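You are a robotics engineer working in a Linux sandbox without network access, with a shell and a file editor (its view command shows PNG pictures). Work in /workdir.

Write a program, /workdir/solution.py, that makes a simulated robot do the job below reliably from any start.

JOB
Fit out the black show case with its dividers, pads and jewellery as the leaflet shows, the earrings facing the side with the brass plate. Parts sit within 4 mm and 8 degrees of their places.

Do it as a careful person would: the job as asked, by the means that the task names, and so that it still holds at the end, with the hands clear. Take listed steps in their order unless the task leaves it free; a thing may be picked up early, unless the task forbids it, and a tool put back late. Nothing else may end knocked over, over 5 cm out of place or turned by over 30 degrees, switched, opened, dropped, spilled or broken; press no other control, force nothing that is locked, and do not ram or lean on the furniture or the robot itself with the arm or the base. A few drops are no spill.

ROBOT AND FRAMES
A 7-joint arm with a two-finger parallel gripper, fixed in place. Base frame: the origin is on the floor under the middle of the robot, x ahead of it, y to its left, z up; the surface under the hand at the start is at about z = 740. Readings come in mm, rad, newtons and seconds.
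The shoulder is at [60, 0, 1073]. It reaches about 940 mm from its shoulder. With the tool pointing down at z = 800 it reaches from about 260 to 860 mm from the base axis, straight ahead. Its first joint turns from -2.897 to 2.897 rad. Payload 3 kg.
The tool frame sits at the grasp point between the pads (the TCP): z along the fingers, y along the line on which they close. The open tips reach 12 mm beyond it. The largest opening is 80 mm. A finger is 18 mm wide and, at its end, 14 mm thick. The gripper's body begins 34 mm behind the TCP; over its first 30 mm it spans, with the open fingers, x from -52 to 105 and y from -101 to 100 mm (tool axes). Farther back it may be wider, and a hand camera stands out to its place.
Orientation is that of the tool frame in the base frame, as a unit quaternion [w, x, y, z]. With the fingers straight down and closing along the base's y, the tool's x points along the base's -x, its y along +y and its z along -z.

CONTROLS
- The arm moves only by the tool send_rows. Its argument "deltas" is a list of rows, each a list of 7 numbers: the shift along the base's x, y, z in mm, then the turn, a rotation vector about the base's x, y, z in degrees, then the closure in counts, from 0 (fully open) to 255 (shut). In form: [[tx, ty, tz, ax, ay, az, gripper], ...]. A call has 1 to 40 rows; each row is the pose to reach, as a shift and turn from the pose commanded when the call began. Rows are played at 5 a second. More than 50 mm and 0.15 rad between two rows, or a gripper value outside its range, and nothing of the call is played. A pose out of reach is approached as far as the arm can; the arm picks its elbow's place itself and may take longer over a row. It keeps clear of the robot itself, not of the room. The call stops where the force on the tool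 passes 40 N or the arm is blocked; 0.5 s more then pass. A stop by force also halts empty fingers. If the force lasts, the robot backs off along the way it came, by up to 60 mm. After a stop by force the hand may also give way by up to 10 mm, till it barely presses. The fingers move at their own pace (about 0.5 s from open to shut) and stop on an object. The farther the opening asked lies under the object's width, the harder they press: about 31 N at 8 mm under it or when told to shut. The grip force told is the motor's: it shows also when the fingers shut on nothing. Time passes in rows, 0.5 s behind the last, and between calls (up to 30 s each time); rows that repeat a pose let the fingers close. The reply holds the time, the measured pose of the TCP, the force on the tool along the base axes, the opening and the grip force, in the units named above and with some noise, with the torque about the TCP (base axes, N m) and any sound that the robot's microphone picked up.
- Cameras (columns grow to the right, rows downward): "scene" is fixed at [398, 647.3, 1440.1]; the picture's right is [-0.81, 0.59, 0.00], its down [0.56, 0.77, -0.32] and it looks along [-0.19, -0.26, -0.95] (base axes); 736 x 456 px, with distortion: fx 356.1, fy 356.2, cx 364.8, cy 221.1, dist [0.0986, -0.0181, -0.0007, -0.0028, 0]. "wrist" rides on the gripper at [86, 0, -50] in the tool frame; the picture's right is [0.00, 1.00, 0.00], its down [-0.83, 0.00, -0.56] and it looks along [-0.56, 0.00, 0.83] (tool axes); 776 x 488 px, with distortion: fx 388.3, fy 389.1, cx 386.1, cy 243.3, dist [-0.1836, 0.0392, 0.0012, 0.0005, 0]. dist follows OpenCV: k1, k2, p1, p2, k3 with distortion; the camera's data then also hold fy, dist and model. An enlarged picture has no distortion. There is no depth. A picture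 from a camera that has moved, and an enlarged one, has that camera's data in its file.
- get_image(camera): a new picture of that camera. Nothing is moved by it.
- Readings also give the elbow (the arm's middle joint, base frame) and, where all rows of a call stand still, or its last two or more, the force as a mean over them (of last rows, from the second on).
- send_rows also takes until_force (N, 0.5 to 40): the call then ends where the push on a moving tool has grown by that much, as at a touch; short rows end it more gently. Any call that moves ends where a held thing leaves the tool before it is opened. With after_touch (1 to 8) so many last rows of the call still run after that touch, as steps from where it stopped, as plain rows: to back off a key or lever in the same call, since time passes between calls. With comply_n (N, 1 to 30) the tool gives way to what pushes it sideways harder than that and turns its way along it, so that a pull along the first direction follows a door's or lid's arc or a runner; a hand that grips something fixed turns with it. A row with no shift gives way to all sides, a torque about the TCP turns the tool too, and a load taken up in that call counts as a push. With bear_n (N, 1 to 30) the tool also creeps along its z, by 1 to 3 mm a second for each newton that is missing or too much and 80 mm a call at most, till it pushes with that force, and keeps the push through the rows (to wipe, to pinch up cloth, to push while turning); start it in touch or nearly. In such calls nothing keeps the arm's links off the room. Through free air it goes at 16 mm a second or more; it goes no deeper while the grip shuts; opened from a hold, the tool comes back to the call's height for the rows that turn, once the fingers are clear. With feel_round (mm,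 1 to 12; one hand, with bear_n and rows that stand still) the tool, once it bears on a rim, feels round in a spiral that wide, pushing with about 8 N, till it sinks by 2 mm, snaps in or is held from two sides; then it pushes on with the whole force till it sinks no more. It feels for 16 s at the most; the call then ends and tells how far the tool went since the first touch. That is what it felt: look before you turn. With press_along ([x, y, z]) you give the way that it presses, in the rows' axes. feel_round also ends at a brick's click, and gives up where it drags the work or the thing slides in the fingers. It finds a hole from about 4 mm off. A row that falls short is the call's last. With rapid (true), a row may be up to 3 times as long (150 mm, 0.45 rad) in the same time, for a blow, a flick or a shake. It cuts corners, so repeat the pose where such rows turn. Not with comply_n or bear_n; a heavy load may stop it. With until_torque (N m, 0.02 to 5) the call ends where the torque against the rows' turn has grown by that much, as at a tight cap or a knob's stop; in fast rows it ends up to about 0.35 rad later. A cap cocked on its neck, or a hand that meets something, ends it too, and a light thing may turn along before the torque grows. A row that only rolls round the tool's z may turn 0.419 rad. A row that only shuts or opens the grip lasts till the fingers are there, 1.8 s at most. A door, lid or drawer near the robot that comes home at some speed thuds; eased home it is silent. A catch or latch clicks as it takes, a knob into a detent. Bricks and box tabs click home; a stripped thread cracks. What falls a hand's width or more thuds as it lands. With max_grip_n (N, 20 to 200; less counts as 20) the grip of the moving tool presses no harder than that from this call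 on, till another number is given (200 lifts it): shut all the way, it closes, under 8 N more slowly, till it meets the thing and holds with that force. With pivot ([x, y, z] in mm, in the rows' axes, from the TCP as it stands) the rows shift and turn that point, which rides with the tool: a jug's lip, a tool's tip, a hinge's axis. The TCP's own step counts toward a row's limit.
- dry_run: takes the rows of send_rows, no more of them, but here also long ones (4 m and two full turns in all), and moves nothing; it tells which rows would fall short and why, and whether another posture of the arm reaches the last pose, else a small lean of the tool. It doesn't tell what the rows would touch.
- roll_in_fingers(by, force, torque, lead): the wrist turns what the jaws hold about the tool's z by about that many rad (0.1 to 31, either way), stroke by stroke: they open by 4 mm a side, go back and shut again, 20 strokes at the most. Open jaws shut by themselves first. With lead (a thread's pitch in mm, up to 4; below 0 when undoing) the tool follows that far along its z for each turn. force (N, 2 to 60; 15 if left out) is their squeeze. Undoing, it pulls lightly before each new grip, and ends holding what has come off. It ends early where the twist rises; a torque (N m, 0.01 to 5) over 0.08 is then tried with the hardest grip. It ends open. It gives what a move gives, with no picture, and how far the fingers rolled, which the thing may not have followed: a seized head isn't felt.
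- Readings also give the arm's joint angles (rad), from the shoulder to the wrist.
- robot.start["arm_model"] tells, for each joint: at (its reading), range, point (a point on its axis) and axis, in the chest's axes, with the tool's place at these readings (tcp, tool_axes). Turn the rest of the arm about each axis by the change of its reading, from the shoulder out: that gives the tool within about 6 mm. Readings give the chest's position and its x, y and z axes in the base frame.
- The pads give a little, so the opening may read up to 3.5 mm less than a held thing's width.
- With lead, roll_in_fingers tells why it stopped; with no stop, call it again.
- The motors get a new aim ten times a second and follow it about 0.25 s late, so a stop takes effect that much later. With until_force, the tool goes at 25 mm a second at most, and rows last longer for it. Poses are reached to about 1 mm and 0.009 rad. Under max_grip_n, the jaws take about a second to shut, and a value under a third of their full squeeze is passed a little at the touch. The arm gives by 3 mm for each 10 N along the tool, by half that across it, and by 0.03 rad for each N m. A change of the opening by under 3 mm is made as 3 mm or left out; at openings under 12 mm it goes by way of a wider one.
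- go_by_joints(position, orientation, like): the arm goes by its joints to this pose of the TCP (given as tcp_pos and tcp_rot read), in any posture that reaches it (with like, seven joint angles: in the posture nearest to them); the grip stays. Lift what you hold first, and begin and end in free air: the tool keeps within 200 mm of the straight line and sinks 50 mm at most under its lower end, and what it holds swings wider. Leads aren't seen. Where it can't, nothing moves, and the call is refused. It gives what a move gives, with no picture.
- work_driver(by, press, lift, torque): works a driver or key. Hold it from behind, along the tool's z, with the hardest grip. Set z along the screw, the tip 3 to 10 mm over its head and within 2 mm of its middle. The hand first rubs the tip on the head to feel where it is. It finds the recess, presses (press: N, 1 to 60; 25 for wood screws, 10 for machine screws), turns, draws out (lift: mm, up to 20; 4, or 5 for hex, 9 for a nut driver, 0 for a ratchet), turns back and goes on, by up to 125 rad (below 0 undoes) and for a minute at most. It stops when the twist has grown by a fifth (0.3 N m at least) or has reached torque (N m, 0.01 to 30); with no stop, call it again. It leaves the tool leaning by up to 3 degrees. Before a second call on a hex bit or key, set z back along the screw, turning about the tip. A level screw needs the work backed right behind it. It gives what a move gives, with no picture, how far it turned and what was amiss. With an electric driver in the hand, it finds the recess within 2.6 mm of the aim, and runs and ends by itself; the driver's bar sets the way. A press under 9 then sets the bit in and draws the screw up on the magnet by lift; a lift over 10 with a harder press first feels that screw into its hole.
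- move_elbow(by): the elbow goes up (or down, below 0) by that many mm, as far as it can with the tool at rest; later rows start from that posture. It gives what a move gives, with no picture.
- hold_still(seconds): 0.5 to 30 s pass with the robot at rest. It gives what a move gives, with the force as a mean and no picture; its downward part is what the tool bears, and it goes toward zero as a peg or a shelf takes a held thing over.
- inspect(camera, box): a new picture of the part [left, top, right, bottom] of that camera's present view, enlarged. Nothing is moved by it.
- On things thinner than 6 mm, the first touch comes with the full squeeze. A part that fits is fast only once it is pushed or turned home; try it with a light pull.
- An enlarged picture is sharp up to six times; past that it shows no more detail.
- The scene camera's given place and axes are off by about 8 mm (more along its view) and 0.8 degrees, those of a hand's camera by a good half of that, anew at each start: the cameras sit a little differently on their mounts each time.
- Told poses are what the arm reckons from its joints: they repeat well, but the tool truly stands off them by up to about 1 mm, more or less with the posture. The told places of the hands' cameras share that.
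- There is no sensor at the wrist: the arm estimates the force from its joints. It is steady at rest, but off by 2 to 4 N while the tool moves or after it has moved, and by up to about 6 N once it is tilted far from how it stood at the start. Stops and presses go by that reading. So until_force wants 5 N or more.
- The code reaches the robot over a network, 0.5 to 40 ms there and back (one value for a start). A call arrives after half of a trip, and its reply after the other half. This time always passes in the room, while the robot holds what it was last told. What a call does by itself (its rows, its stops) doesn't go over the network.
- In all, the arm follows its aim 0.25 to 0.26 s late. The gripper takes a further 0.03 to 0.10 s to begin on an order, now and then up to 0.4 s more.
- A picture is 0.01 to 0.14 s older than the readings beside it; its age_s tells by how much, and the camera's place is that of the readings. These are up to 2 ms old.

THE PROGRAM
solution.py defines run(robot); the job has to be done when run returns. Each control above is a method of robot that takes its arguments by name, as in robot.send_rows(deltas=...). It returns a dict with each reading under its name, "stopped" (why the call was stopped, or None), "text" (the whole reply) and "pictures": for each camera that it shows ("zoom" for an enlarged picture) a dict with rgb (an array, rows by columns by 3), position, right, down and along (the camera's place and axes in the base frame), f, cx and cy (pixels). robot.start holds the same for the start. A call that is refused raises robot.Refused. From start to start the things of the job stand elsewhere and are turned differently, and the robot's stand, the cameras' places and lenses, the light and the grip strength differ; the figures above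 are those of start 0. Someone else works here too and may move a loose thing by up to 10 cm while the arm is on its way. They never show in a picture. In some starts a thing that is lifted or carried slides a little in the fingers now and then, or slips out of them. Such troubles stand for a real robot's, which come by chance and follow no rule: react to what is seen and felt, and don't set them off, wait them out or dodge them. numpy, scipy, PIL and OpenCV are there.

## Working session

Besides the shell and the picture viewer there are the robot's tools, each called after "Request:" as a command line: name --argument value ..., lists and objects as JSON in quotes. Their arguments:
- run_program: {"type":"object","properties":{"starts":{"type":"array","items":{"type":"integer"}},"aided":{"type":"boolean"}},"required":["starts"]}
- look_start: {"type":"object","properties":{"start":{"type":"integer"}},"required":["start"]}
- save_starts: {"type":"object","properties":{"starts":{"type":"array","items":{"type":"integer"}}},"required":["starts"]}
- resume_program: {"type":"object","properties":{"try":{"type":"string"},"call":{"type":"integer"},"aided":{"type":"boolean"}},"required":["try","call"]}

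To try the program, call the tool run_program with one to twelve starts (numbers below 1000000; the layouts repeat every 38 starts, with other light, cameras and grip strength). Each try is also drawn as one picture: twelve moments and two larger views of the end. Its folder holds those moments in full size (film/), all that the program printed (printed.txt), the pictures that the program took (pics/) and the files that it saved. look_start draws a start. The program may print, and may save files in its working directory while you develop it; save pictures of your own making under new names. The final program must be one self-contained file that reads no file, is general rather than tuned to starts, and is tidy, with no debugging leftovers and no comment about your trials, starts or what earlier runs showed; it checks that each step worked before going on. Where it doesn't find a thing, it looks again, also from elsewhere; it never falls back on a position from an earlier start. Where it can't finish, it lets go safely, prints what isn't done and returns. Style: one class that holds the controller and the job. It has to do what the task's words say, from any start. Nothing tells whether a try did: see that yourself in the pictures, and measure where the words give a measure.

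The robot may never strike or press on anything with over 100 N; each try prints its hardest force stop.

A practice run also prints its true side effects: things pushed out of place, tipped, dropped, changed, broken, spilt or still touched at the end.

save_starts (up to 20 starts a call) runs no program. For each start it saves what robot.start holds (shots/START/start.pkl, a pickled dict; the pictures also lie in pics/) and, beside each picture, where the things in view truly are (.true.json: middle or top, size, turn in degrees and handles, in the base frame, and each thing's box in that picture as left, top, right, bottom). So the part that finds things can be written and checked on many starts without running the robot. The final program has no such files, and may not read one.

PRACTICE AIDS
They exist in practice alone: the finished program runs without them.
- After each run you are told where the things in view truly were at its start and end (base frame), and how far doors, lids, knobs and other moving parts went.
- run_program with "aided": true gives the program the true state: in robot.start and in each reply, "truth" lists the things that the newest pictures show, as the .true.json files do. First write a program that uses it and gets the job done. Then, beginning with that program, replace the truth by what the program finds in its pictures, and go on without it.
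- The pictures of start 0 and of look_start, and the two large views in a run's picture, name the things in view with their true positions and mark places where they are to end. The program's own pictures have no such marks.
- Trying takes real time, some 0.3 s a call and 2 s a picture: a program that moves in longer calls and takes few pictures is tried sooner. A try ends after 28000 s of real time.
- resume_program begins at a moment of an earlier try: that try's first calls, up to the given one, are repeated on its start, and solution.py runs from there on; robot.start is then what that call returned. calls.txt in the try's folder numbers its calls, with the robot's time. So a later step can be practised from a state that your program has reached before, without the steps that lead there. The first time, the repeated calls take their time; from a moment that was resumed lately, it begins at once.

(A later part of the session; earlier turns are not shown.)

```bash
cd /workdir; ls; wc -l src/*.py; cat src/e_job.py
```

```text
pics
runs
shots
solution.py
src
start0
w
   491 src/a_geometry.py
   260 src/b_vision.py
   220 src/c_arm.py
   409 src/d_find.py
   612 src/e_job.py
  1992 total

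    # ------------------------------------------------------------ choosing a grip

    def stance(self, item):
        """The pose in which the jaws take a thing: they set a card or divider upright if it leans a little."""
        return levelled(item.pose) if item.form.thin and tilt_of(item.pose) < 10 * DEG else item.pose

    def strain(self, pose):
        """What it costs the arm to work at a pose."""
        if not (self.in_reach(pose) and self.in_reach(shifted(pose, 70 * UP))):
            return np.inf
        lean, yaw = self.lean_and_yaw(pose)
        return ((np.linalg.norm(lean) / (16 * DEG)) ** 2 + max(0.0, self.arm_shape(pose)[0] - 685) ** 2 / 300
                + 0.1 * abs(yaw - heading(pose[:3, 3] - self.shoulder) - 0.5) ** 2)

    def squeeze(self, pose, opening, without):
        """What it costs that the hand comes near other things on its way down to a pose."""
        way = [backed_off(pose, height) for height in (0, 4, 22, 45)]
        fingers = finger_points(opening)
        floor, beside = self.room(way[:1], fingers, without), self.room(way[1:], fingers, without)
        body = self.room(way, HAND_BODY, without) if floor > 0.6 and beside > 1.5 else 0
        return max(0.0, 5.5 - beside) ** 2 / 3 + max(0.0, 16 - body) ** 2 / 25 if body > 6 else np.inf

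    def tried(self, pose):
        """How often going to about this pose has come to nothing."""
        return sum(np.linalg.norm((pose - other)[:3, 3]) < 10 and abs(pose[:3, 1] @ other[:3, 1]) > 0.9
                   for other in self.blocked)

    def plan(self, item, goals, step=None, along=(), ways=None):
        """The best grip that serves both where a thing is and at one of the goals.

        With a step, the goals are its seat in the case. along names what moves with the thing.
        """
        known, refused, stance, queue = {}, set(), self.stance(item), []

        def key(pose):
            return (np.round(pose, 3) + 0.0).tobytes()

        def rated(rate, pose, *more):
            entry = rate.__name__, key(pose), more[:1]
            if entry not in known:
                known[entry] = rate(pose, *more)
            return known[entry]

        def widest(pose, span, plays, without):
            return min((rated(self.squeeze, pose, span + 2 * play, without) + rank / 2, span + 2 * play)
                       for rank, play in enumerate(plays))

        for grip, goal in product(ways or GRIPS[item.form.kind], goals):
            drop = max(step.drop, grip.drop) if step else 0.0
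            take, put = stance @ grip.approach, shifted(goal, drop * UP) @ grip.pose
            cost = (grip.cost + rated(self.strain, take) + rated(self.strain, put) + 0.1 * (2 - take[:3, 0] @ put[:3, 0])
                    + 10 * self.tried(take))
            if cost < np.inf:
                queue.append((cost, len(queue), SimpleNamespace(grip=grip, goal=goal, drop=drop, take=take, put=put,
                                                                opening=None, path=None)))
        heapify(queue)
        while queue and len(refused) < 20:
            cost, number, plan = heappop(queue)
            if key(plan.take) in refused or key(plan.put) in refused:
                continue
            if plan.opening is None:
                extra, plan.opening = widest(plan.take, plan.grip.span, (6, 3.5), [item])
                if extra < np.inf:
                    more, plan.release = widest(plan.put, plan.grip.span, (6, 2.5), [item, *along])
                    plan.cost = cost + extra + more
                    if plan.cost < np.inf:
                        heappush(queue, (plan.cost, number, plan))
                continue
            high_take, high_put = shifted(plan.take, 70 * UP), shifted(plan.put, 70 * UP)
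            if self.reaches(high_take, plan.take, high_take, high_put, plan.put):
                return plan
            refused.add(key(plan.put if self.reaches(high_take, plan.take) else plan.take))
        return None

    # ------------------------------------------------------------ taking and putting

    def take(self, item, plan, views):
        """Grips a thing that the views have just shown."""
        if plan.path:
            return self.scoop(item, plan)
        self.open_to(plan.opening)
        if not self.travel(backed_off(plan.take, 42)):
            return False
        near = self.look()
        if not (self.is_there(item, near) and self.refit(item, [*views, near], 1.5)):
            return False
        goal = self.stance(item) @ plan.grip.approach
        if not any(self.move(goal, pace, until_force=7) or np.linalg.norm((self.tool - goal)[:3, 3]) < 3
                   for pace in (5, 2)):
            self.blocked.append(goal)
            self.let_go(plan.opening)
            self.take_stock()
            return False
        self.open_to(plan.grip.width - 9 if plan.grip.width > 21 else 0)
        return self.got_hold(item, plan)

    def got_hold(self, item, plan):
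        """Notes the thing as held if the shut jaws have it, and backs off if not."""
        if not self.grips(plan):
            self.let_go(plan.opening)
            return False
        self.held, item.astray = item, False
        self.hold = self.gripped = inverse(plan.grip.pose)
        return True

    def grips(self, plan):
        """Whether the jaws stand as far apart as the thing is wide."""
        return max(plan.grip.width - 5, 0.4) < self.opening < plan.grip.width + 3.5

    def is_there(self, item, view):
        spread = (1.5, 1.5, 1.5, 0.02, 0.02, 0.02)
        return fit_pose([view], item.form, item.pose, spread, (6, 4, 2), self.blockers(item))[1] > 0.4

    def let_go(self, opening):
        """Opens a little and backs off upwards."""
        if self.held:
            self.held.pose, self.held = self.tool @ self.hold, None
        self.open_to(opening)
        self.move(backed_off(self.aim, 45), 10)

    def divider_slide(self, view):
        """How far the held divider has slid along its length, going by where its colour ends."""
        pose, shifts = view.tool @ self.gripped, np.arange(-15, 15, 0.25)
        side = np.sign(carry(inverse(pose), view.camera[:3, 3])[0])
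        colours = colours_at([view], carry(pose, np.outer(side * (self.held.form.half[0] + shifts), (1, 0, 0))))
        end = np.cumsum(np.r_[0, tint(colours * 2, "pale wood") - tint(colours, "black") - 0.1]).argmax()
        return side * shifts[end] if 8 < end < len(colours) - 8 and abs(shifts[end]) > 1.5 else 0.0

    def refit_held(self, view):
        """Measures how the thing sits in the fingers and tells whether it is still there."""
        form = self.held.form
        if form.height == DIVIDER_HEIGHT:
            self.gripped = self.gripped @ flat(self.divider_slide(view), 0, 0)
        spin = 0.05 if form.turns == 4 else 0.01
        spreads = [(1.5, 0.6, 1.2, 0.012, 0.03, spin), (7, 1, 7, 0.02, 0.25, 4 * spin)]
        if form is CARD:
            # Seen edge-on, a card shows only where it hangs to the side.
            spreads = [(0.01, 0.6, 0.01, 0.02, 1e-4, spin)]
        fits = [best_fit([view], form, [view.tool @ self.gripped], spread, (8, 4, 2), (), view.tool, draws)
                for spread, draws in zip(spreads, (1000, 6000))]
        (pose, support), slid = fits[0], fits[-1]
        self.dev("held", support, slid[1], inverse(view.tool) @ pose @ inverse(self.gripped), inverse(view.tool) @ slid[0] @ inverse(self.gripped))
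        if slid[1] > max(support + 0.05, 0.45):
            pose, support = slid
            self.gripped = inverse(view.tool) @ pose
        if support > 0.4:
            self.hold = inverse(view.tool) @ pose
        return support > 0.4

    def refit_base(self, view, step):
        """Measures what a part goes into or onto, and returns the pose of the part's seat."""
        case, height = self.refit_case(view), step.seat[2, 3] - CASE_FLOOR
        if not height:
            return None if case is None else case @ step.seat
        pad = next(part for part in self.parts if part.seat is not None and part.form.half[0] == PAD_HALF
                   and np.hypot(*(part.seat - step.seat)[:2, 3]) < 10)
        pose, support = fit_pose([view], pad.form, pad.pose, (0.7, 0.7, 0.5, 0.003, 0.003, 0.01), (4, 3, 2),
                                 self.blockers(pad) + self.held_solids(view))
        self.dev("pad", support, (inverse(pad.pose) @ pose)[:3, 3])
        if support < 0.45 and case is None:
            return None
        return alike(pad.form, pose if support > 0.45 else pad.pose, self.case.pose) @ flat(0, 0, height)

    def line_up(self, step, spin):
        """Brings the held part to just above the mouth of its seat, measuring both together."""
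        item, height, lags = self.held, step.mouth + step.sag + 4, [np.zeros(6)]
        corners = np.array([(x, y, 0) for x, y in product(*zip(-item.form.half, item.form.half))])
        if not self.travel(shifted(self.case.pose @ step.seat @ spin, (height + 32) * UP) @ inverse(self.hold)):
            return None
        for attempt in range(9):
            view = self.look()
            if not self.refit_held(view):
                return None
            seat = self.refit_base(view, step)
            if seat is None:
                self.seek_case()
                return None
            now = view.tool @ self.hold
            wanted = shifted(levelled(seat @ spin), height * UP)
            if not item.form.turns:
                wanted = alike(item.form, wanted, now)
            miss = carry(wanted, corners) - carry(now, corners)
            self.dev("miss", (miss @ wanted[:3, :3])[[0, 3]])
            if np.abs(miss[:, :2]).max() < step.play + 0.04 * attempt and np.abs(miss[:, 2]).max() < 1.5:
                break
            # The joints stick: come in the same way each time, and allow for how far the arm lags.
            lag = inverse(view.tool) @ self.aim
            lags += [np.r_[lag[:3, 3], turn_vector(lag)]] * bool(attempt)
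            aim = wanted @ inverse(self.hold) @ twist(np.mean(lags, 0))
            aside = pose_of(aim[:3, 3] + turn(UP * heading(aim[:3, 3])) @ (1.5, 2.5, 5), turn(UP * 0.03) @ aim[:3, :3])
            if not self.follow(self.between(self.aim, aside, 10) + [aside] + [shifted(aim, k * UP) for k in (3, 1.5, 0)]):
                return None
        return seat

    def insert(self, step, plan, seat):
        """Lowers the lined-up part to its seat; where it catches, it is tried a little to each side."""
        def height():
            return (self.tool @ self.hold)[2, 3] - seat[2, 3]

        start, top, end = self.aim, height(), plan.drop or -2.0
        for tries, nudge in enumerate((None, None, (0.8, 0), (-0.8, 0), (0, 0.8), (0, -0.8), (0.8, 0.8), (-0.8, -0.8),
                      (0.8, -0.8), (-0.8, 0.8))):
            levels, line = [height()], shifted(start, seat[:3, :2] @ (nudge or (0, 0)))
            if nudge:
                self.follow([shifted(self.aim, 3 * UP), *[shifted(line, (levels[0] + 3 - top) * UP)] * 2])
                levels = [levels[0] + 2, levels[0] + 1]
            while levels[-1] > end:
                free = end + step.sag + 5 < levels[-1] < step.mouth - 3 and step.form is not SHORT
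                levels.append(max(levels[-1] - (3 if free else 1.2), end))
            self.follow([shifted(line, (level - top) * UP) for level in levels], until_force=6)
            self.dev("insert", nudge, height(), self.force)
            if not self.grips(plan):
                return False
            if height() < plan.drop + step.sag + 3 + min(tries, 3):
                return True
        self.move(start, 3)
        return False

    def put_in(self, step, plan):
        """Carries the held part to its seat and leaves it there."""
        spin = inverse(self.case.pose @ step.seat) @ plan.goal
        self.rise(14, 3)
        for _ in range(4):
            seat = self.line_up(step, spin) if self.grips(plan) else None
            if seat is not None and self.insert(step, plan, seat):
                self.let_go(plan.release)
                return True
        self.put_down(plan, plan.take)
        return False

    def put_down(self, plan, pose):
        """Sets the held thing down with the tool at a pose; one that has slipped out is lost."""
        item = self.held
        if self.grips(plan) and self.travel(shifted(pose, 25 * UP)):
            self.move(shifted(pose, -UP), 3, until_force=6)
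        held = self.grips(plan)
        self.let_go(min(plan.opening, plan.release))
        if not held:
            item.astray = True
            self.lose(item)
        return held

    def check_seat(self, item, step):
        """Looks at a part that has been put in, from more sides while in doubt, and notes its seat."""
        form, views = item.form, []
        seat = alike(form, step.seat, inverse(self.case.pose) @ item.pose)
        tips = np.minimum(2 / form.half[::-1], 0.05)
        for side in np.array([0, 30, -30]) * DEG:
            item.pose, item.seat = self.case.pose @ seat, seat
            view, item.seat = self.close_view(item, side), None
            if view is None or self.refit_case(view) is None and not self.seek_case():
                continue
            views, goal = [view, *views], self.case.pose @ seat
            (item.pose, support), off = (
                best_fit(views, form, [goal], (doubt, doubt, doubt, *tips, 0.02), (6, 4, 2), self.blockers(item))
                for doubt in (0.8, 3))
            if off[1] > support + 0.05:
                item.pose, support = off
            shift = np.linalg.norm(carry(item.pose, form.middle) - carry(goal, form.middle))
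            angle = np.linalg.norm(turn_vector(inverse(goal) @ alike(form, item.pose, goal)))
            self.dev("seat", carry(inverse(goal), carry(item.pose, form.middle)) - form.middle, angle / DEG, support)
            if support > 0.5 and shift < 3.2 and angle < 7 * DEG:
                item.pose, item.seat, item.astray = goal, seat, False
                return True
        item.astray = True
        return False

    # ------------------------------------------------------------ getting at awkward things

    def slide_card_holder(self, shifts):
        """Slides the card holder, with its cards, to the first that can be done of these shifts from its home."""
        holder = self.card_holder
        for _ in range(3):
            views = self.examine(holder)
            if views is None:
                return False
            home = holder.pose if self.holder_home is None else alike(CARD_HOLDER, self.holder_home, holder.pose)
            cards = [part for part in self.parts if part.form is CARD and part.seat is None and part.pose is not None]
            goals = [shifted(home, shift) for shift in shifts]
            plans = (self.plan(holder, [goal], along=cards) for goal in goals if self.is_clear(holder, goal, cards))
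< truncated lines 296-365 >
...d then pushed upright.
        """
        lie = inverse(self.front_edge(0)) @ item.pose
        if -22 < lie[1, 3] < 0 and lie[2, 3] < 5 and lie[1:3, 2].min() > 0.3 and abs(lie[0, 0]) > 0.97:
            return self.push_upright(item, self.front_edge(lie[0, 3]))
        if item.pose[2, 1] > 0:
            item.pose = item.pose @ flat(0, 0, 0, np.pi)
        for place in (self.front_edge(along * side) for along in (*range(80, 351, 30), 40, 0) for side in (1, -1)):
            goal = place @ flat(0, -4.5, BOARD_HEIGHT + 0.5) @ laid_flat(item.form)[1]
            if self.is_clear(item, goal, margin=4) and self.pusher(item, place) is not None:
                plan = self.plan(item, [goal], ways=GRIPS["fallen divider"])
                if plan is not None:
                    if self.relocate(item, plan, views):
                        item.pose = place @ pose_of((0, -14, 1.6), turn([-55 * DEG, 0, 0]))
                    return True
        return False

    def touch_down(self, pose, most=4.0):
        """Feels for what is under the fingertips; returns how much higher than the pose they just clear it."""
        if self.travel(shifted(pose, 35 * UP)) and self.move(shifted(pose, (most + 4) * UP), 3, until_force=7):
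            if self.move(shifted(pose, -most * UP), 0.7, until_force=5):
                return 0.0
            self.note(self.robot.hold_still(seconds=0.5))
            height = self.tool[2, 3] - pose[2, 3] + 0.5
            self.dev("touch", height)
            if height < most:
                return height
        self.rise(45)
        return None

    def drag(self, item, shift, yaw=0.0):
        """Draws a fallen thing over its floor with shut fingers, and tells whether there was room.

        They press on one that lies level, which lags a little behind them, and push one that leans.
        """
        middle, fingers = carry(item.pose, item.form.middle), finger_points(0)
        start, way = middle + 4 * unit(shift), flat(*middle + 20 * unit(shift), heading(shift))
        if leans(item.pose):
            back = 19 - ((carry(item.pose, item.form.edges[:, :3]) - middle) @ unit(shift)).min()
            start = (*(middle - back * unit(shift))[:2], self.table_z + BOARD_HEIGHT)
        course = [flat(*start + k * shift, heading(item.pose[:3, 0]) + k * yaw) for k in np.linspace(0, 1.15, 25)]
        for grip in () if self.tried(way) else GRIPS["drag"]:
            path = [pose @ grip.pose for pose in course]
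            if (self.room(path[:1], fingers, [item]) > 1 and all(map(self.in_reach, path[::6]))
                    and self.room(path[::6], HAND_BODY, [item]) > 5 and self.room(path[::3], fingers, [item]) > 1):
                self.blocked.append(way)
                self.open_to(0)
                height = self.touch_down(path[0], 8)
                if height is not None:
                    self.follow([shifted(pose, (height - 0.5) * UP) for pose in path[:1] * 4 + path], bear_n=5,
                                press_along=[0, 0, -1], until_force=14)
                    self.dev("drag", shift @ self.board.pose[:3, :3], yaw, height, (self.tool - path[-1])[:3, 3])
                    self.aim, item.pose = self.tool, shifted(item.pose, shift)
                    self.rise(45)
                self.lose(item)
                return True
        return False

    def drag_towards(self, item, targets, heads=None):
        """Drags a thing on the board into the open and nearer to a target, and tells whether there was a way.

        Where there is room, it is also turned so that its top heads a given way.
        """
        middle = carry(item.pose, item.form.middle)
        points, solids = carry(item.pose, item.form.edges[::3, :3]) - middle, self.solids([item, self.board])
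        yaws, options = [0.0], []
        if heads is not None and not leans(item.pose):
            yaws.append(np.clip(wrapped(heads - heading(item.pose[:3, 2])), -1.2, 1.2))
        shifts = [turn(UP * way * DEG) @ (length, 0, 0) for way, length in product(ALL_ROUND, (35, 70))]
        shifts += [(target - middle) * (1, 1, 0) for target in targets if np.hypot(*(target - middle)[:2]) < 80]
        for shift, yaw in product(shifts, yaws):
            sweep = [carry(flat(*middle + k * shift, k * yaw), points) for k in np.linspace(0, 1, 8)]
            room = gap(sweep[-1] * (1, 1, 0) + (self.table_z + BOARD_HEIGHT + 4) * UP, solids)
            left = min(np.hypot(*(target - middle - shift)[:2]) for target in targets)
            if (gap(np.vstack(sweep), solids) > min(gap(sweep[0], solids), 1) - 1.5
                    and self.beyond_board(middle + shift) < -12):
                options.append((left + 4 * max(0.0, 25 - room) - 30 * abs(yaw), len(options), shift, yaw))
        return any(self.drag(item, shift, yaw) for _, _, shift, yaw in sorted(options)[:48])

    def scoop_path(self, item, stages):
        """The tool's poses through the stages of a scoop, with the jaw as flat as there is room for."""
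        fingers, tilts = finger_points(79), []
        for slope, pose in stages:
            most = np.interp(slope, (0.5, SCOOPED), (50 * DEG, np.pi / 2 - SCOOPED))
            tilts.append(next((tilt for tilt in np.arange(most, 16 * DEG, -1.5 * DEG)
                               if self.room([pose(tilt)], fingers, [item]) > -0.3
                               and self.room([pose(tilt)], HAND_BODY, [item]) > 3.5), None))
            if tilts[-1] is None:
                return None
        places = np.arange(len(tilts))
        path = [pose(np.min(tilts + 4 * DEG * np.abs(places - k))) for k, (_, pose) in enumerate(stages)]
        return path if self.reaches(shifted(path[0], 25 * UP), *path[::3]) else None

    def plan_scoop(self, item, pose, goals, step=None, ways=GRIPS["card"]):
        """A plan to scoop up a card that lies at a pose, if one of its edges stands free."""
        former, plan = item.pose, None
        for grip in ways[::len(LEANS)] if item.form is CARD else ():
            tool = pose @ grip.pose
            if plan is None and abs(tool[2, 0]) < 0.3 and -0.85 < tool[2, 2] < 0.05:
                stages, item.pose = scooping(pose, grip)
                path = self.scoop_path(item, stages)
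                plan = path and self.plan(item, goals, step, ways=[grip])
        item.pose = former
        if plan is not None:
            plan.path = path
        return plan

    def scoop(self, item, plan):
        """Tips a lying card up with one jaw and then shuts the other onto it."""
        self.open_to(79)
        height = self.touch_down(plan.path[0])
        if height is None:
            return False
        self.follow([shifted(pose, height * UP) for pose in plan.path[:1] + plan.path])
        down = -np.sign(self.aim[2, 1]) * self.aim[:3, 1]
        for opening in range(70, 0, -9):
            self.open_to(opening if opening > 12 else 0, 4.5 * down)
        return self.got_hold(item, plan)

    def topple(self, item, views):
        """Lays a card that can only be had by a side or by its foot on its face, and tells whether there was a way."""
        ways = GRIPS["turned card"]
        goals = [place @ pose_of(axes=turn([12 * DEG, 0, 0])) @ inverse(on_edge(quarters))
                 for place, quarters in product(self.free_places(item, 55), (1, 2, 3))]
        plan = self.plan(item, goals, ways=ways) or self.plan_scoop(item, item.pose, goals, ways=ways)
        if plan is not None and self.relocate(item, plan, views):
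            self.lose(item)
        return plan is not None

    def lean_on_holder(self, item, views, step):
        """Carries a card that lies face up by its earrings to a corner of the divider holder and leans it there."""
        if not self.examine(self.divider_holder):
            return False
        holder, slope = self.divider_holder.pose, np.arcsin(DIVIDER_HOLDER.height / 40)
        leaning = pose_of((0, -40 * np.cos(slope), 1), turn([slope - np.pi / 2, 0, 0]))
        corners = [holder @ flat(0, 0, 0, k * np.pi / 2) @ flat(end * (half[0] - 1), -half[1], 0) @ leaning
                   for k, half in enumerate([DIVIDER_HOLDER.half, DIVIDER_HOLDER.half[::-1]] * 2) for end in (1, -1)]
        goals = [pose for pose in corners
                 if self.beyond_board(pose[:3, 3]) < -5 and self.plan_scoop(item, pose, self.goals(step), step)]
        plan = self.plan(item, goals, ways=GRIPS["earrings"])
        if plan is not None:
            self.relocate(item, plan, views)
        return plan is not None

    def steepen(self, item):
        """Pushes the foot of a card that leans on the case's rim nearer, so that its top stands free."""
        points = carry(inverse(self.case.pose) @ item.pose, CARD.edges[:, :3])
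        foot = gap(points[points[:, 2] < points[:, 2].min() + 4], CASE.solids)
        uphill = -unit(item.pose[:3, 1] * np.sign(item.pose[2, 1]) * (1, 1, 0))
        return (points[:, 2].min() < 4 and points[:, 2].max() > CASE_HEIGHT + 1.5 and 28 < foot < 62
                and self.drag(item, uphill * (foot - 16) / 1.15))

    def drag_card(self, item, step):
        """Drags a card into the open, and one on its face on until its top stands out over the board's edge."""
        points = carry(inverse(self.case.pose) @ item.pose, CARD.edges[:, :3])
        sunk = (np.abs(points) < (*CASE_INNER, CASE_HEIGHT - 3)).all(1).any()
        if sunk or abs(item.pose[2, 1]) < 0.5 or self.beyond_board(carry(item.pose, CARD.middle)) > 0:
            return False
        inset = 16 if item.pose[2, 1] > 0 else 90
        places = [self.front_edge(along) @ flat(0, inset, BOARD_HEIGHT + 3) for along in (330, 380, 280, -330)]
        lying = flat(0, 0, 0, np.pi) @ laid_flat(CARD)[1] @ flat(0, 0, 0, np.pi)
        ledges = [place for place in places if self.plan_scoop(item, place @ lying, self.goals(step), step)]
        return self.drag_towards(item, [place[:3, 3] for place in ledges or places],
                                 heading(-self.board.pose[:3, 1]) if ledges else None)

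    def drag_divider(self, item):
        """Drags a divider into the open. On the narrow strip of table by the board, only one end is swung out."""
        lie = inverse(self.board.pose) @ item.pose
        _, y, z = carry(lie, item.form.middle)
        if z > 5:
            return self.drag_towards(item, carry(self.board.pose, [(-200, -110, 0), (200, -110, 0)]))
        way = BOARD.half[1] + 23 - abs(y)
        return 0 < way < 16 and self.drag(item, way * np.sign(y) * self.board.pose[:3, 1],
                                          np.copysign(11 / item.form.half[0], lie[0, 0] * lie[1, 0]))

    def make_accessible(self, item, views, step):
        """Does something about a part that no grip serves, and tells whether there was a way.

        A fallen card is brought to where it can be scooped up: gripped edge to edge, it would buckle.
        """
        fallen = item.form.thin and tilt_of(item.pose) > 20 * DEG
        if item.form is not CARD:
            return self.stand_up(item, views) or self.drag_divider(item) if fallen else self.bring_nearer(item, views)
        if not fallen:
            return self.slide_card_holder([-way * self.board.pose[:3, 1] for way in (140, 100, 60)])
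        return (item.pose[2, 1] < -0.7 and self.lean_on_holder(item, views, step)
                or self.drag_card(item, step) or self.steepen(item) or self.topple(item, views))

    # ------------------------------------------------------------ the job

    def choose(self, step):
        """The nearest of the loose parts that suit a step."""
        parts = [part for part in self.parts if suits(part, step) and part.seat is None]
        return min(parts, key=lambda part: np.inf if part.pose is None
                   else np.hypot(*(part.pose[:3, 3] - self.shoulder)[:2]))

    def goals(self, step):
        count = step.form.turns or len(ALL_ROUND)
        return [self.case.pose @ step.seat @ flat(0, 0, 0, 2 * np.pi * k / count) for k in range(count)]

    def fit_part(self, step):
        """Gets a part into its seat, starting over whenever something goes wrong on the way."""
        item, stuck = self.choose(step), 0
        for attempt in range(24):
            views = self.examine(item) if stuck < 3 else None
            if views is None:
                break
            if np.linalg.norm((self.case.pose @ step.seat - item.pose)[:3, 3]) < 10 and self.check_seat(item, step):
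                return True
            goals = self.goals(step)
            plan = self.plan(item, goals, step) or self.plan_scoop(item, item.pose, goals, step)
            if plan is None or item.form is CARD and plan.cost > 6 and not (attempt or item.astray):
                stuck += not self.make_accessible(item, views, step)
            elif self.take(item, plan, views) and self.put_in(step, plan) and self.check_seat(item, step):
                return True
        return False

    def prepare(self):
        """Finds the case, its front and the things round it."""
        for _ in range(3):
            views = self.measure_case()
            if views:
                guess, self.leaflet.pose = self.leaflet.pose, None
                self.spot(views[1])
                self.leaflet.pose = guess if self.leaflet.pose is None else self.leaflet.pose
                if self.board.pose is not None and self.find_plate(views[0] + views[1]):
                    return True
        return False

    def seated(self, step):
        """The part that sits where a step wants it, if any."""
        return next((part for part in self.parts if part.form is step.form and part.seat is not None
                     and np.allclose(part.seat[:3, 3], step.seat[:3, 3])), None)

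    def fit_out(self, first=0):
        """Does the steps in their order until one fails, and then looks again at the parts that stand loose."""
        done = all(map(self.fit_part, STEPS[first:]))
        for step in STEPS if done else ():
            if step.form is CARD and not self.check_seat(self.seated(step), step):
                self.fit_part(step)
        if self.holder_home is not None and not self.slide_card_holder([np.zeros(3)]):
            print("Not done: the card holder is not back in its place.")

    def do_job(self):
        try:
            if self.prepare():
                self.fit_out()
            else:
                print("The show case, its brass plate or the board under it was not found.")
        except self.robot.Refused as refusal:
            print("The robot refused a call:", refusal)
        if self.held:
            self.rise(self.table_z - self.aim[2, 3], 3, until_force=6)
            self.let_go(min(self.opening + 10, 80))
        self.retreat()
        for step in STEPS:
            if self.seated(step) is None:
                print(f"Not done: the {thing(step.form, step.colour).name} at {step.seat[:2, 3]} mm in the case.")


def run(robot):
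    ShowCaseFitter(robot).do_job()
```

```bash
cd /workdir; cat w/c.sh; cat w/main.py; cat w/main_d.py; cat w/build.py
```

```text
#!/bin/bash
# compact recovery log
grep -E "STRAY|DROP|FAILED|take .*(False|c[0-9]\.[0-9] lean 24)|      drag|steepen.*True|topple|lean_on.*True|stand_up|drag_div|passed its limit|check_seat.*False|Traceback" $1/dev.txt | sed -E 's/( [a-z]{3,4}:[0-9.]+)+//g; s/plan\(c([0-9.]+)[^)]*\)/c\1/; s/ +/ /g; s/STRAY ([a-z]+) .*(found|MISSING) \[[^]]*\] tilt (-?[0-9]+) board (\[[^]]*\]) truth \(\[([0-9.-]+), ([0-9.-]+), ([0-9.]+)\], ([0-9.-]+), ([0-9]+), (.*)\)/S \1 \2 t\3 \4 T z\7 t\9/; s/ found//; s/(drag \[[^]]*\]).*(\[[^]]*\])/\1 lag\2/; s/\.[0-9]*//g; s/ card//g; s/\[ /[/g; s/stopped in row.*/40N/' | cut -c1-70 | uniq | tr '\n' '|' | cut -c1-${2:-1500}; echo
def main(s,first):
    if first is None: s.do_job()
    else: s.fit_out(first); s.retreat()
# drop tests: lets go of parts on purpose, early in the carry, to practise the recovery
def main(s,first):
    rng=np.random.default_rng(int(abs(s.tool[0,3]*7+s.mount[0,3]*1000+s.robot.start['pictures']['wrist']['f']*1000))%100000 if SEED is None else SEED)
    st=SimpleNamespace(left=None,count={},on=False)
    follow=s.follow; put_in=s.put_in
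    def fol(poses,**o):
        if st.on and st.left is not None and s.held is not None:
            if len(poses)>st.left:
                k=int(st.left); part=poses[:k+2]; rows=s.rows(part)
                for r in rows[k:]: r[6]=int(np.clip(255*(1-(s.opening+9)/80),0,255))
                s.note(s.robot.send_rows(deltas=rows)); s.aim=s.tool; st.left=None
                print('DROP',s.held.name,'row',k,'at',s.tool[:3,3],'call',s.robot.n); st.item=s.held
                s.note(s.robot.send_rows(deltas=s.rows([s.aim]*2))); return False
            st.left-=len(poses)
        return follow(poses,**o)
    def pin(step,plan):
        i=[x is step for x in STEPS].index(True)
        st.on=True
        if st.count.get(i,0)<REPEAT and step.form.kind in KINDS and rng.random()<KINDS[step.form.kind]: st.left=rng.integers(*DROP_ROWS)
        st.count[i]=st.count.get(i,0)+1
        r=put_in(step,plan); st.on=False; st.left=None; return r
    s.follow=fol; s.put_in=pin
    ex=s.examine
    def examine(item):
        was=item.astray; v=ex(item)
        if was or item.astray:
            key={'red':'drum'}.get(item.form.kind,item.form.kind)
            ts=[t for t in s.robot.truth or [] if key in t['name'].replace('earring','') and (item.form.turns in (2,4) or item.colour in t['name'])]
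            c=carry(item.pose,item.form.middle) if item.pose is not None else item.last
            t=min(ts,key=lambda t:np.linalg.norm(c-t['centre'])) if ts else None
            print('  STRAY',item.name,'found' if v else 'MISSING',c,'tilt %.0f'%(tilt_of(item.pose)/DEG if v else -1),'board',carry(inverse(s.board.pose),c).round(),'truth',t and (t['centre'],t['yaw'],t['tilt'],t['foot_top_z']))
        return v
    s.examine=examine
    if first is None: print('prepare',s.prepare(),[x.name for x in s.things if x.pose is None])
    for step in STEPS[first or 0:LAST]:
        if step.seat[2,3]>CASE_FLOOR and not any(p.seat is not None and p.form.half[0]==PAD_HALF and np.hypot(*(p.seat-step.seat)[:2,3])<10 for p in s.parts): continue
        if not s.fit_part(step):
            say('FAILED',step.form.kind,step.colour); print('FAILED',step.form.kind,step.colour)
            if s.held: s.let_go(40)
            if STOP or step.form is not CARD: break
            for p in s.parts:
                if p.astray and p.seat is None: p.astray=False; p.colour='gone'; p.pose=p.pose if p.pose is not None else flat(0,-2000,0)
    if s.holder_home is not None: say('home',s.slide_card_holder([np.zeros(3)]))
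    s.survey(SURVEY[:1])
COLOURS['gone']=((9,.1),(9,.1),(2,3))
SEED=None; DROP_ROWS=(7,14); LAST=16; REPEAT=1; STOP=False
KINDS={"card":1,"long":.5,"short":.4}
import sys,glob,pickle,base64,argparse
a=argparse.ArgumentParser(); a.add_argument('--resume',nargs=2); a.add_argument('--loud',default='examine plan take line_up insert check_seat'); a.add_argument('--main',default='w/main.py'); a.add_argument('--final',action='store_true'); a.add_argument('-v',type=int,default=1); a.add_argument('--nokeep',action='store_true')
a=a.parse_args()
src=''.join(open(f).read() for f in sorted(glob.glob('/workdir/src/*.py')))
if not a.final:
    res=None
    if a.resume:
        L=pickle.load(open(f'/workdir/runs/{a.resume[0]}/log.pkl','rb')); r=a.resume[1].split(':'); i=int(r[0]); n,st=L['steps'][i] if len(r)==1 else (L['views'][int(r[1])]['call'],L['views'][int(r[1])]['state'])
        res=(n,i,base64.b64encode(pickle.dumps(st)).decode(),base64.b64encode(pickle.dumps(L['start'])).decode()); print('resume',a.resume[0],'call',n)
    src+=f'\nRESUME={res!r}\nLOUD={a.loud!r}\nVERBOSE={a.v}\nKEEP={not a.nokeep}\n'+open('/workdir/w/dev.py').read()+open('/workdir/'+a.main).read()
compile(src,'solution.py','exec'); open('/workdir/solution.py','w').write(src)
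```

```bash
cd /workdir; sed -n 290,368p src/e_job.py; cat w/dev.py
```

```text
                self.let_go(plan.opening)
                if np.linalg.norm((holder.pose - plan.goal)[:2, 3]) < 8:
                    return self.examine(holder) is not None
        return False

    def is_clear(self, item, pose, along=(), margin=8):
        """Whether a thing has room to stand at a pose."""
        points = carry(pose, skin((*-item.form.half, 4), (*item.form.half, item.form.height), 8))
        return gap(points, self.solids([item, self.board, *along])) > margin

    def free_places(self, item, margin=8):
        """Poses on the near part of the board at which a thing has room to stand."""
        places = [self.board.pose @ flat(x, y, BOARD_HEIGHT) for x, y in product((-260, -150, 150, 260), (-90, 0))]
        return [place @ flat(0, 0, 0, yaw * DEG) for place in places if self.is_clear(item, place, margin=margin)
                for yaw in range(0, 360, 90)]

    def bring_nearer(self, item, views):
        """Moves a part to an easier place, and tells whether there was a way."""
        plan = self.plan(item, self.free_places(item))
        if plan is not None:
            self.relocate(item, plan, views)
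        return plan is not None

    def relocate(self, item, plan, views):
        """Carries a thing to a place outside the case."""
        astray = item.astray
        if not self.take(item, plan, views):
            return False
        self.rise(14, 3)
        item.astray = astray
        return self.put_down(plan, plan.put)

    def front_edge(self, along):
        """A place at the foot of the board's front edge; its y points to the board."""
        return self.board.pose @ flat(along, -BOARD.half[1], 0)

    def pusher(self, item, place):
        """The tool's pose on the table from which the sides of its fingers can push up to the board's edge."""
        def cost(pose):
            return (self.strain(pose) + self.squeeze(pose, 50, [item])
                    + self.squeeze(shifted(pose, 16 * place[:3, 1]), 50, [item, self.board]))

        best = min((place @ pose_of((0, -31, 13.5), tool_axes(yaw)) for yaw in (np.pi / 2, -np.pi / 2)), key=cost)
        return best if cost(best) < np.inf else None

    def push_upright(self, item, place):
        """Pushes the foot of a divider that leans on the board's edge up to that edge."""
        start = self.pusher(item, place)
        self.open_to(50)
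        if start is None or not self.travel(shifted(start, 25 * UP)):
            return False
        self.move(start, 3, until_force=6)
        self.move(shifted(self.aim, 20 * place[:3, 1]), 1.2, until_force=5)
        self.move(shifted(self.aim, -6 * place[:3, 1]), 2)
        self.rise(45)
        item.pose = place @ flat(0, -2, 0)
        return True

    def stand_up(self, item, views):
        """Takes a fallen divider one step towards standing, and tells whether there was a way.

        It is laid over the board's front edge, where it tips onto its foot, and then pushed upright.
        """
        lie = inverse(self.front_edge(0)) @ item.pose
        if -22 < lie[1, 3] < 0 and lie[2, 3] < 5 and lie[1:3, 2].min() > 0.3 and abs(lie[0, 0]) > 0.97:
            return self.push_upright(item, self.front_edge(lie[0, 3]))
        if item.pose[2, 1] > 0:
            item.pose = item.pose @ flat(0, 0, 0, np.pi)
        for place in (self.front_edge(along * side) for along in (*range(80, 351, 30), 40, 0) for side in (1, -1)):
            goal = place @ flat(0, -4.5, BOARD_HEIGHT + 0.5) @ laid_flat(item.form)[1]
            if self.is_clear(item, goal, margin=4) and self.pusher(item, place) is not None:
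                plan = self.plan(item, [goal], ways=GRIPS["fallen divider"])
                if plan is not None:
                    if self.relocate(item, plan, views):
                        item.pose = place @ pose_of((0, -14, 1.6), turn([-55 * DEG, 0, 0]))
                    return True
        return False

    def touch_down(self, pose, most=4.0):


# ======== development harness
import pickle,base64,time,traceback
np.set_printoptions(precision=2,suppress=True,linewidth=200)
_F=open('dev.txt','w',buffering=1); say=print
def print(*a,**k): say(*a,file=_F)
class Counting:
    def __init__(s,robot,n0): s.r=robot; s.start=robot.start; s.Refused=robot.Refused; s.n=n0; s.t=robot.start.get('t',0); s.pic=0; s.truth=robot.start.get('truth')
    def __getattr__(s,k):
        f=getattr(s.r,k)
        def g(**kw):
            s.n+=1; r=f(**kw); s.t=r.get('t',s.t); s.q=r.get('joint angles',getattr(s,'q',None))
            if k=='get_image': s.pic+=1; s.truth=r.get('truth')
            if k=='send_rows' and (r['stopped'] or 'out of reach' in r['text']): print('   ! call',s.n,str(r['stopped']).replace('the force on the tool changed by as much as was asked; the commanded pose now lies on the row\'s line, as far along as the tool got','touch'),'F',r['force'],'open',r['grip_width'],'at',r['tcp_pos'],'' if r['stopped'] else r['text'][:300])
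            if k=='send_rows' and ('sound' in r['text'] or 'thud' in r['text'] or 'click' in r['text']): print('   ! sound',s.n,[l for l in r['text'].split('\n') if 'sound' in l or 'thud' in l or 'click' in l])
            if k=='dry_run' and 'fall short' in r['text'] and VERBOSE>1: print('   dry',r['text'][:200])
            return r
        return g
def state_of(s):
    return dict(gain=s.gain,mount=s.mount,told=s.told_mount,aim=s.aim,grip=s.grip,table_z=s.table_z,middle=s.middle,facing=s.facing,poses=[(x.pose,x.seat) for x in s.things],astray=[(x.astray,x.last) for x in s.things],held=None if s.held is None else [x is s.held for x in s.things].index(True),hold=s.hold,gripped=s.gripped,home=s.holder_home)
def set_state(s,d):
    s.mount,s.told_mount,s.aim,s.grip,s.table_z,s.middle,s.facing,s.hold,s.holder_home=[d[k] for k in 'mount told aim grip table_z middle facing hold home'.split()]
    for x,(p,q) in zip(s.things,d['poses']): x.pose,x.seat=p,q
    for x,(p,q) in zip(s.things,d.get('astray',[])): x.astray,x.last=p,q
    s.gain=d.get('gain',s.gain); s.gripped=d.get('gripped'); s.held=None if d['held'] is None else s.things[d['held']]
def brief(x):
    if isinstance(x,SimpleNamespace):
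        if hasattr(x,'name'): return x.name
        if hasattr(x,'image'): return 'view%d'%x.n
        if hasattr(x,'mouth'): return '%s/%s'%(x.form.kind,x.colour)
        if hasattr(x,'take'): return 'plan(c%.1f lean %.0f/%.0f yaw %.0f/%.0f open %.0f%s)'%(x.cost,tilt_of(x.take@pose_of(axes=TOOL_DOWN))/DEG,tilt_of(x.put@pose_of(axes=TOOL_DOWN))/DEG,heading(-x.take[:3,0])/DEG,heading(-x.put[:3,0])/DEG,x.opening,' drop%.0f'%x.drop*(x.drop>0))
        return 'ns'
    if isinstance(x,np.ndarray) and x.shape==(4,4): return 'P(%.1f %.1f %.1f y%.2f t%.1f)'%(*x[:3,3],heading(x[:3,0])/DEG,tilt_of(x)/DEG)
    if isinstance(x,(list,tuple)): return '['+','.join(brief(y) for y in x[:4])+']'
    if isinstance(x,(float,np.floating)): return '%.3g'%x
    return str(x)
def run(robot):
    R=Counting(robot,RESUME[0] if RESUME else 0)
    if RESUME:
        R.start=dict(pickle.loads(base64.b64decode(RESUME[3])),**{k:robot.start[k] for k in ('tcp_pos','tcp_rot','force','grip_width','stopped','elbow','joint angles')})
    s=ShowCaseFitter(R); LOG={'views':[],'fits':[],'steps':{}}; t0=time.time(); sup=[]
    if RESUME: set_state(s,pickle.loads(base64.b64decode(RESUME[2])))
    look=s.look
    def lk():
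        v=look(); v.n=len(LOG['views']); LOG['views'].append(dict(call=R.n,q=R.q,truth=R.truth,state=state_of(s),jpg=cv2.imencode('.jpg',((v.image/s.gain)[...,::-1]*255+.5).clip(0,255).astype(np.uint8),[cv2.IMWRITE_JPEG_QUALITY,97,cv2.IMWRITE_JPEG_SAMPLING_FACTOR,cv2.IMWRITE_JPEG_SAMPLING_FACTOR_444])[1] if KEEP else None,**{k:getattr(v,k) for k in ('tool','camera','focal','centre','dist','fingers')})); return v
    s.look=lk
    bf=globals()['best_fit']
    def bfit(views,form,*a,**k):
        r=bf(views,form,*a,**k); LOG['fits'].append(([v.n for v in views],form.kind,r[0],r[1])); sup.append('%s:%.2f'%(form.kind[:4],r[1])); return r
    globals()['best_fit']=bfit
    def wrap(name,always):
        f=getattr(s,name)
        def g(*a,**k):
            if name=='fit_part':
                i=[x is a[0] for x in STEPS].index(True); LOG['steps'].setdefault(i,(R.n,state_of(s))); print('== step',i,brief(a[0]),'call',R.n,'t %.0f real %.0f'%(R.t,time.time()-t0))
            n=len(sup); r=f(*a,**k)
            if always or r is None or r is False:
                extra=''
                if name=='refit_held': extra=brief(pose_of(axes=TOOL_DOWN)@s.hold)
                if name=='take': extra='open %.1f'%s.opening
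                if name=='insert': extra='F %s'%s.force
                print('  ',name,*[brief(x) for x in a if not isinstance(x,list)][:2],'->',brief(r),' '.join(sup[n:][-6:]),extra,'v%d'%(len(LOG['views'])-1))
            return r
        g.__name__=name; setattr(s,name,g)
    for name in LOUD.split():
        if hasattr(s,name): wrap(name,True)
    for name in 'fit_part travel view_of refit refit_case refit_held refit_base is_there examine seek_case take line_up'.split():
        if name not in LOUD.split(): wrap(name,False)
    s.dev=lambda *a: print('     ',*[brief(x) if not (isinstance(x,np.ndarray) and x.shape!=(4,4)) else str(x.ravel()) for x in a])
    try: main(s,RESUME[1] if RESUME else None)
    except Exception as e: traceback.print_exc(file=_F); say('EXC',repr(e))
    finally:
        print('end t %.0f real %.0f'%(R.t,time.time()-t0)); say('seated',sum(p.seat is not None for p in s.parts),'real %.0f'%(time.time()-t0))
        LOG['start']={k:(v if k!='pictures' else {'wrist':{a:b for a,b in v['wrist'].items() if a!='rgb'}}) for k,v in R.start.items() if k not in ('text','truth')}
        pickle.dump(LOG,open('log.pkl','wb'))
```

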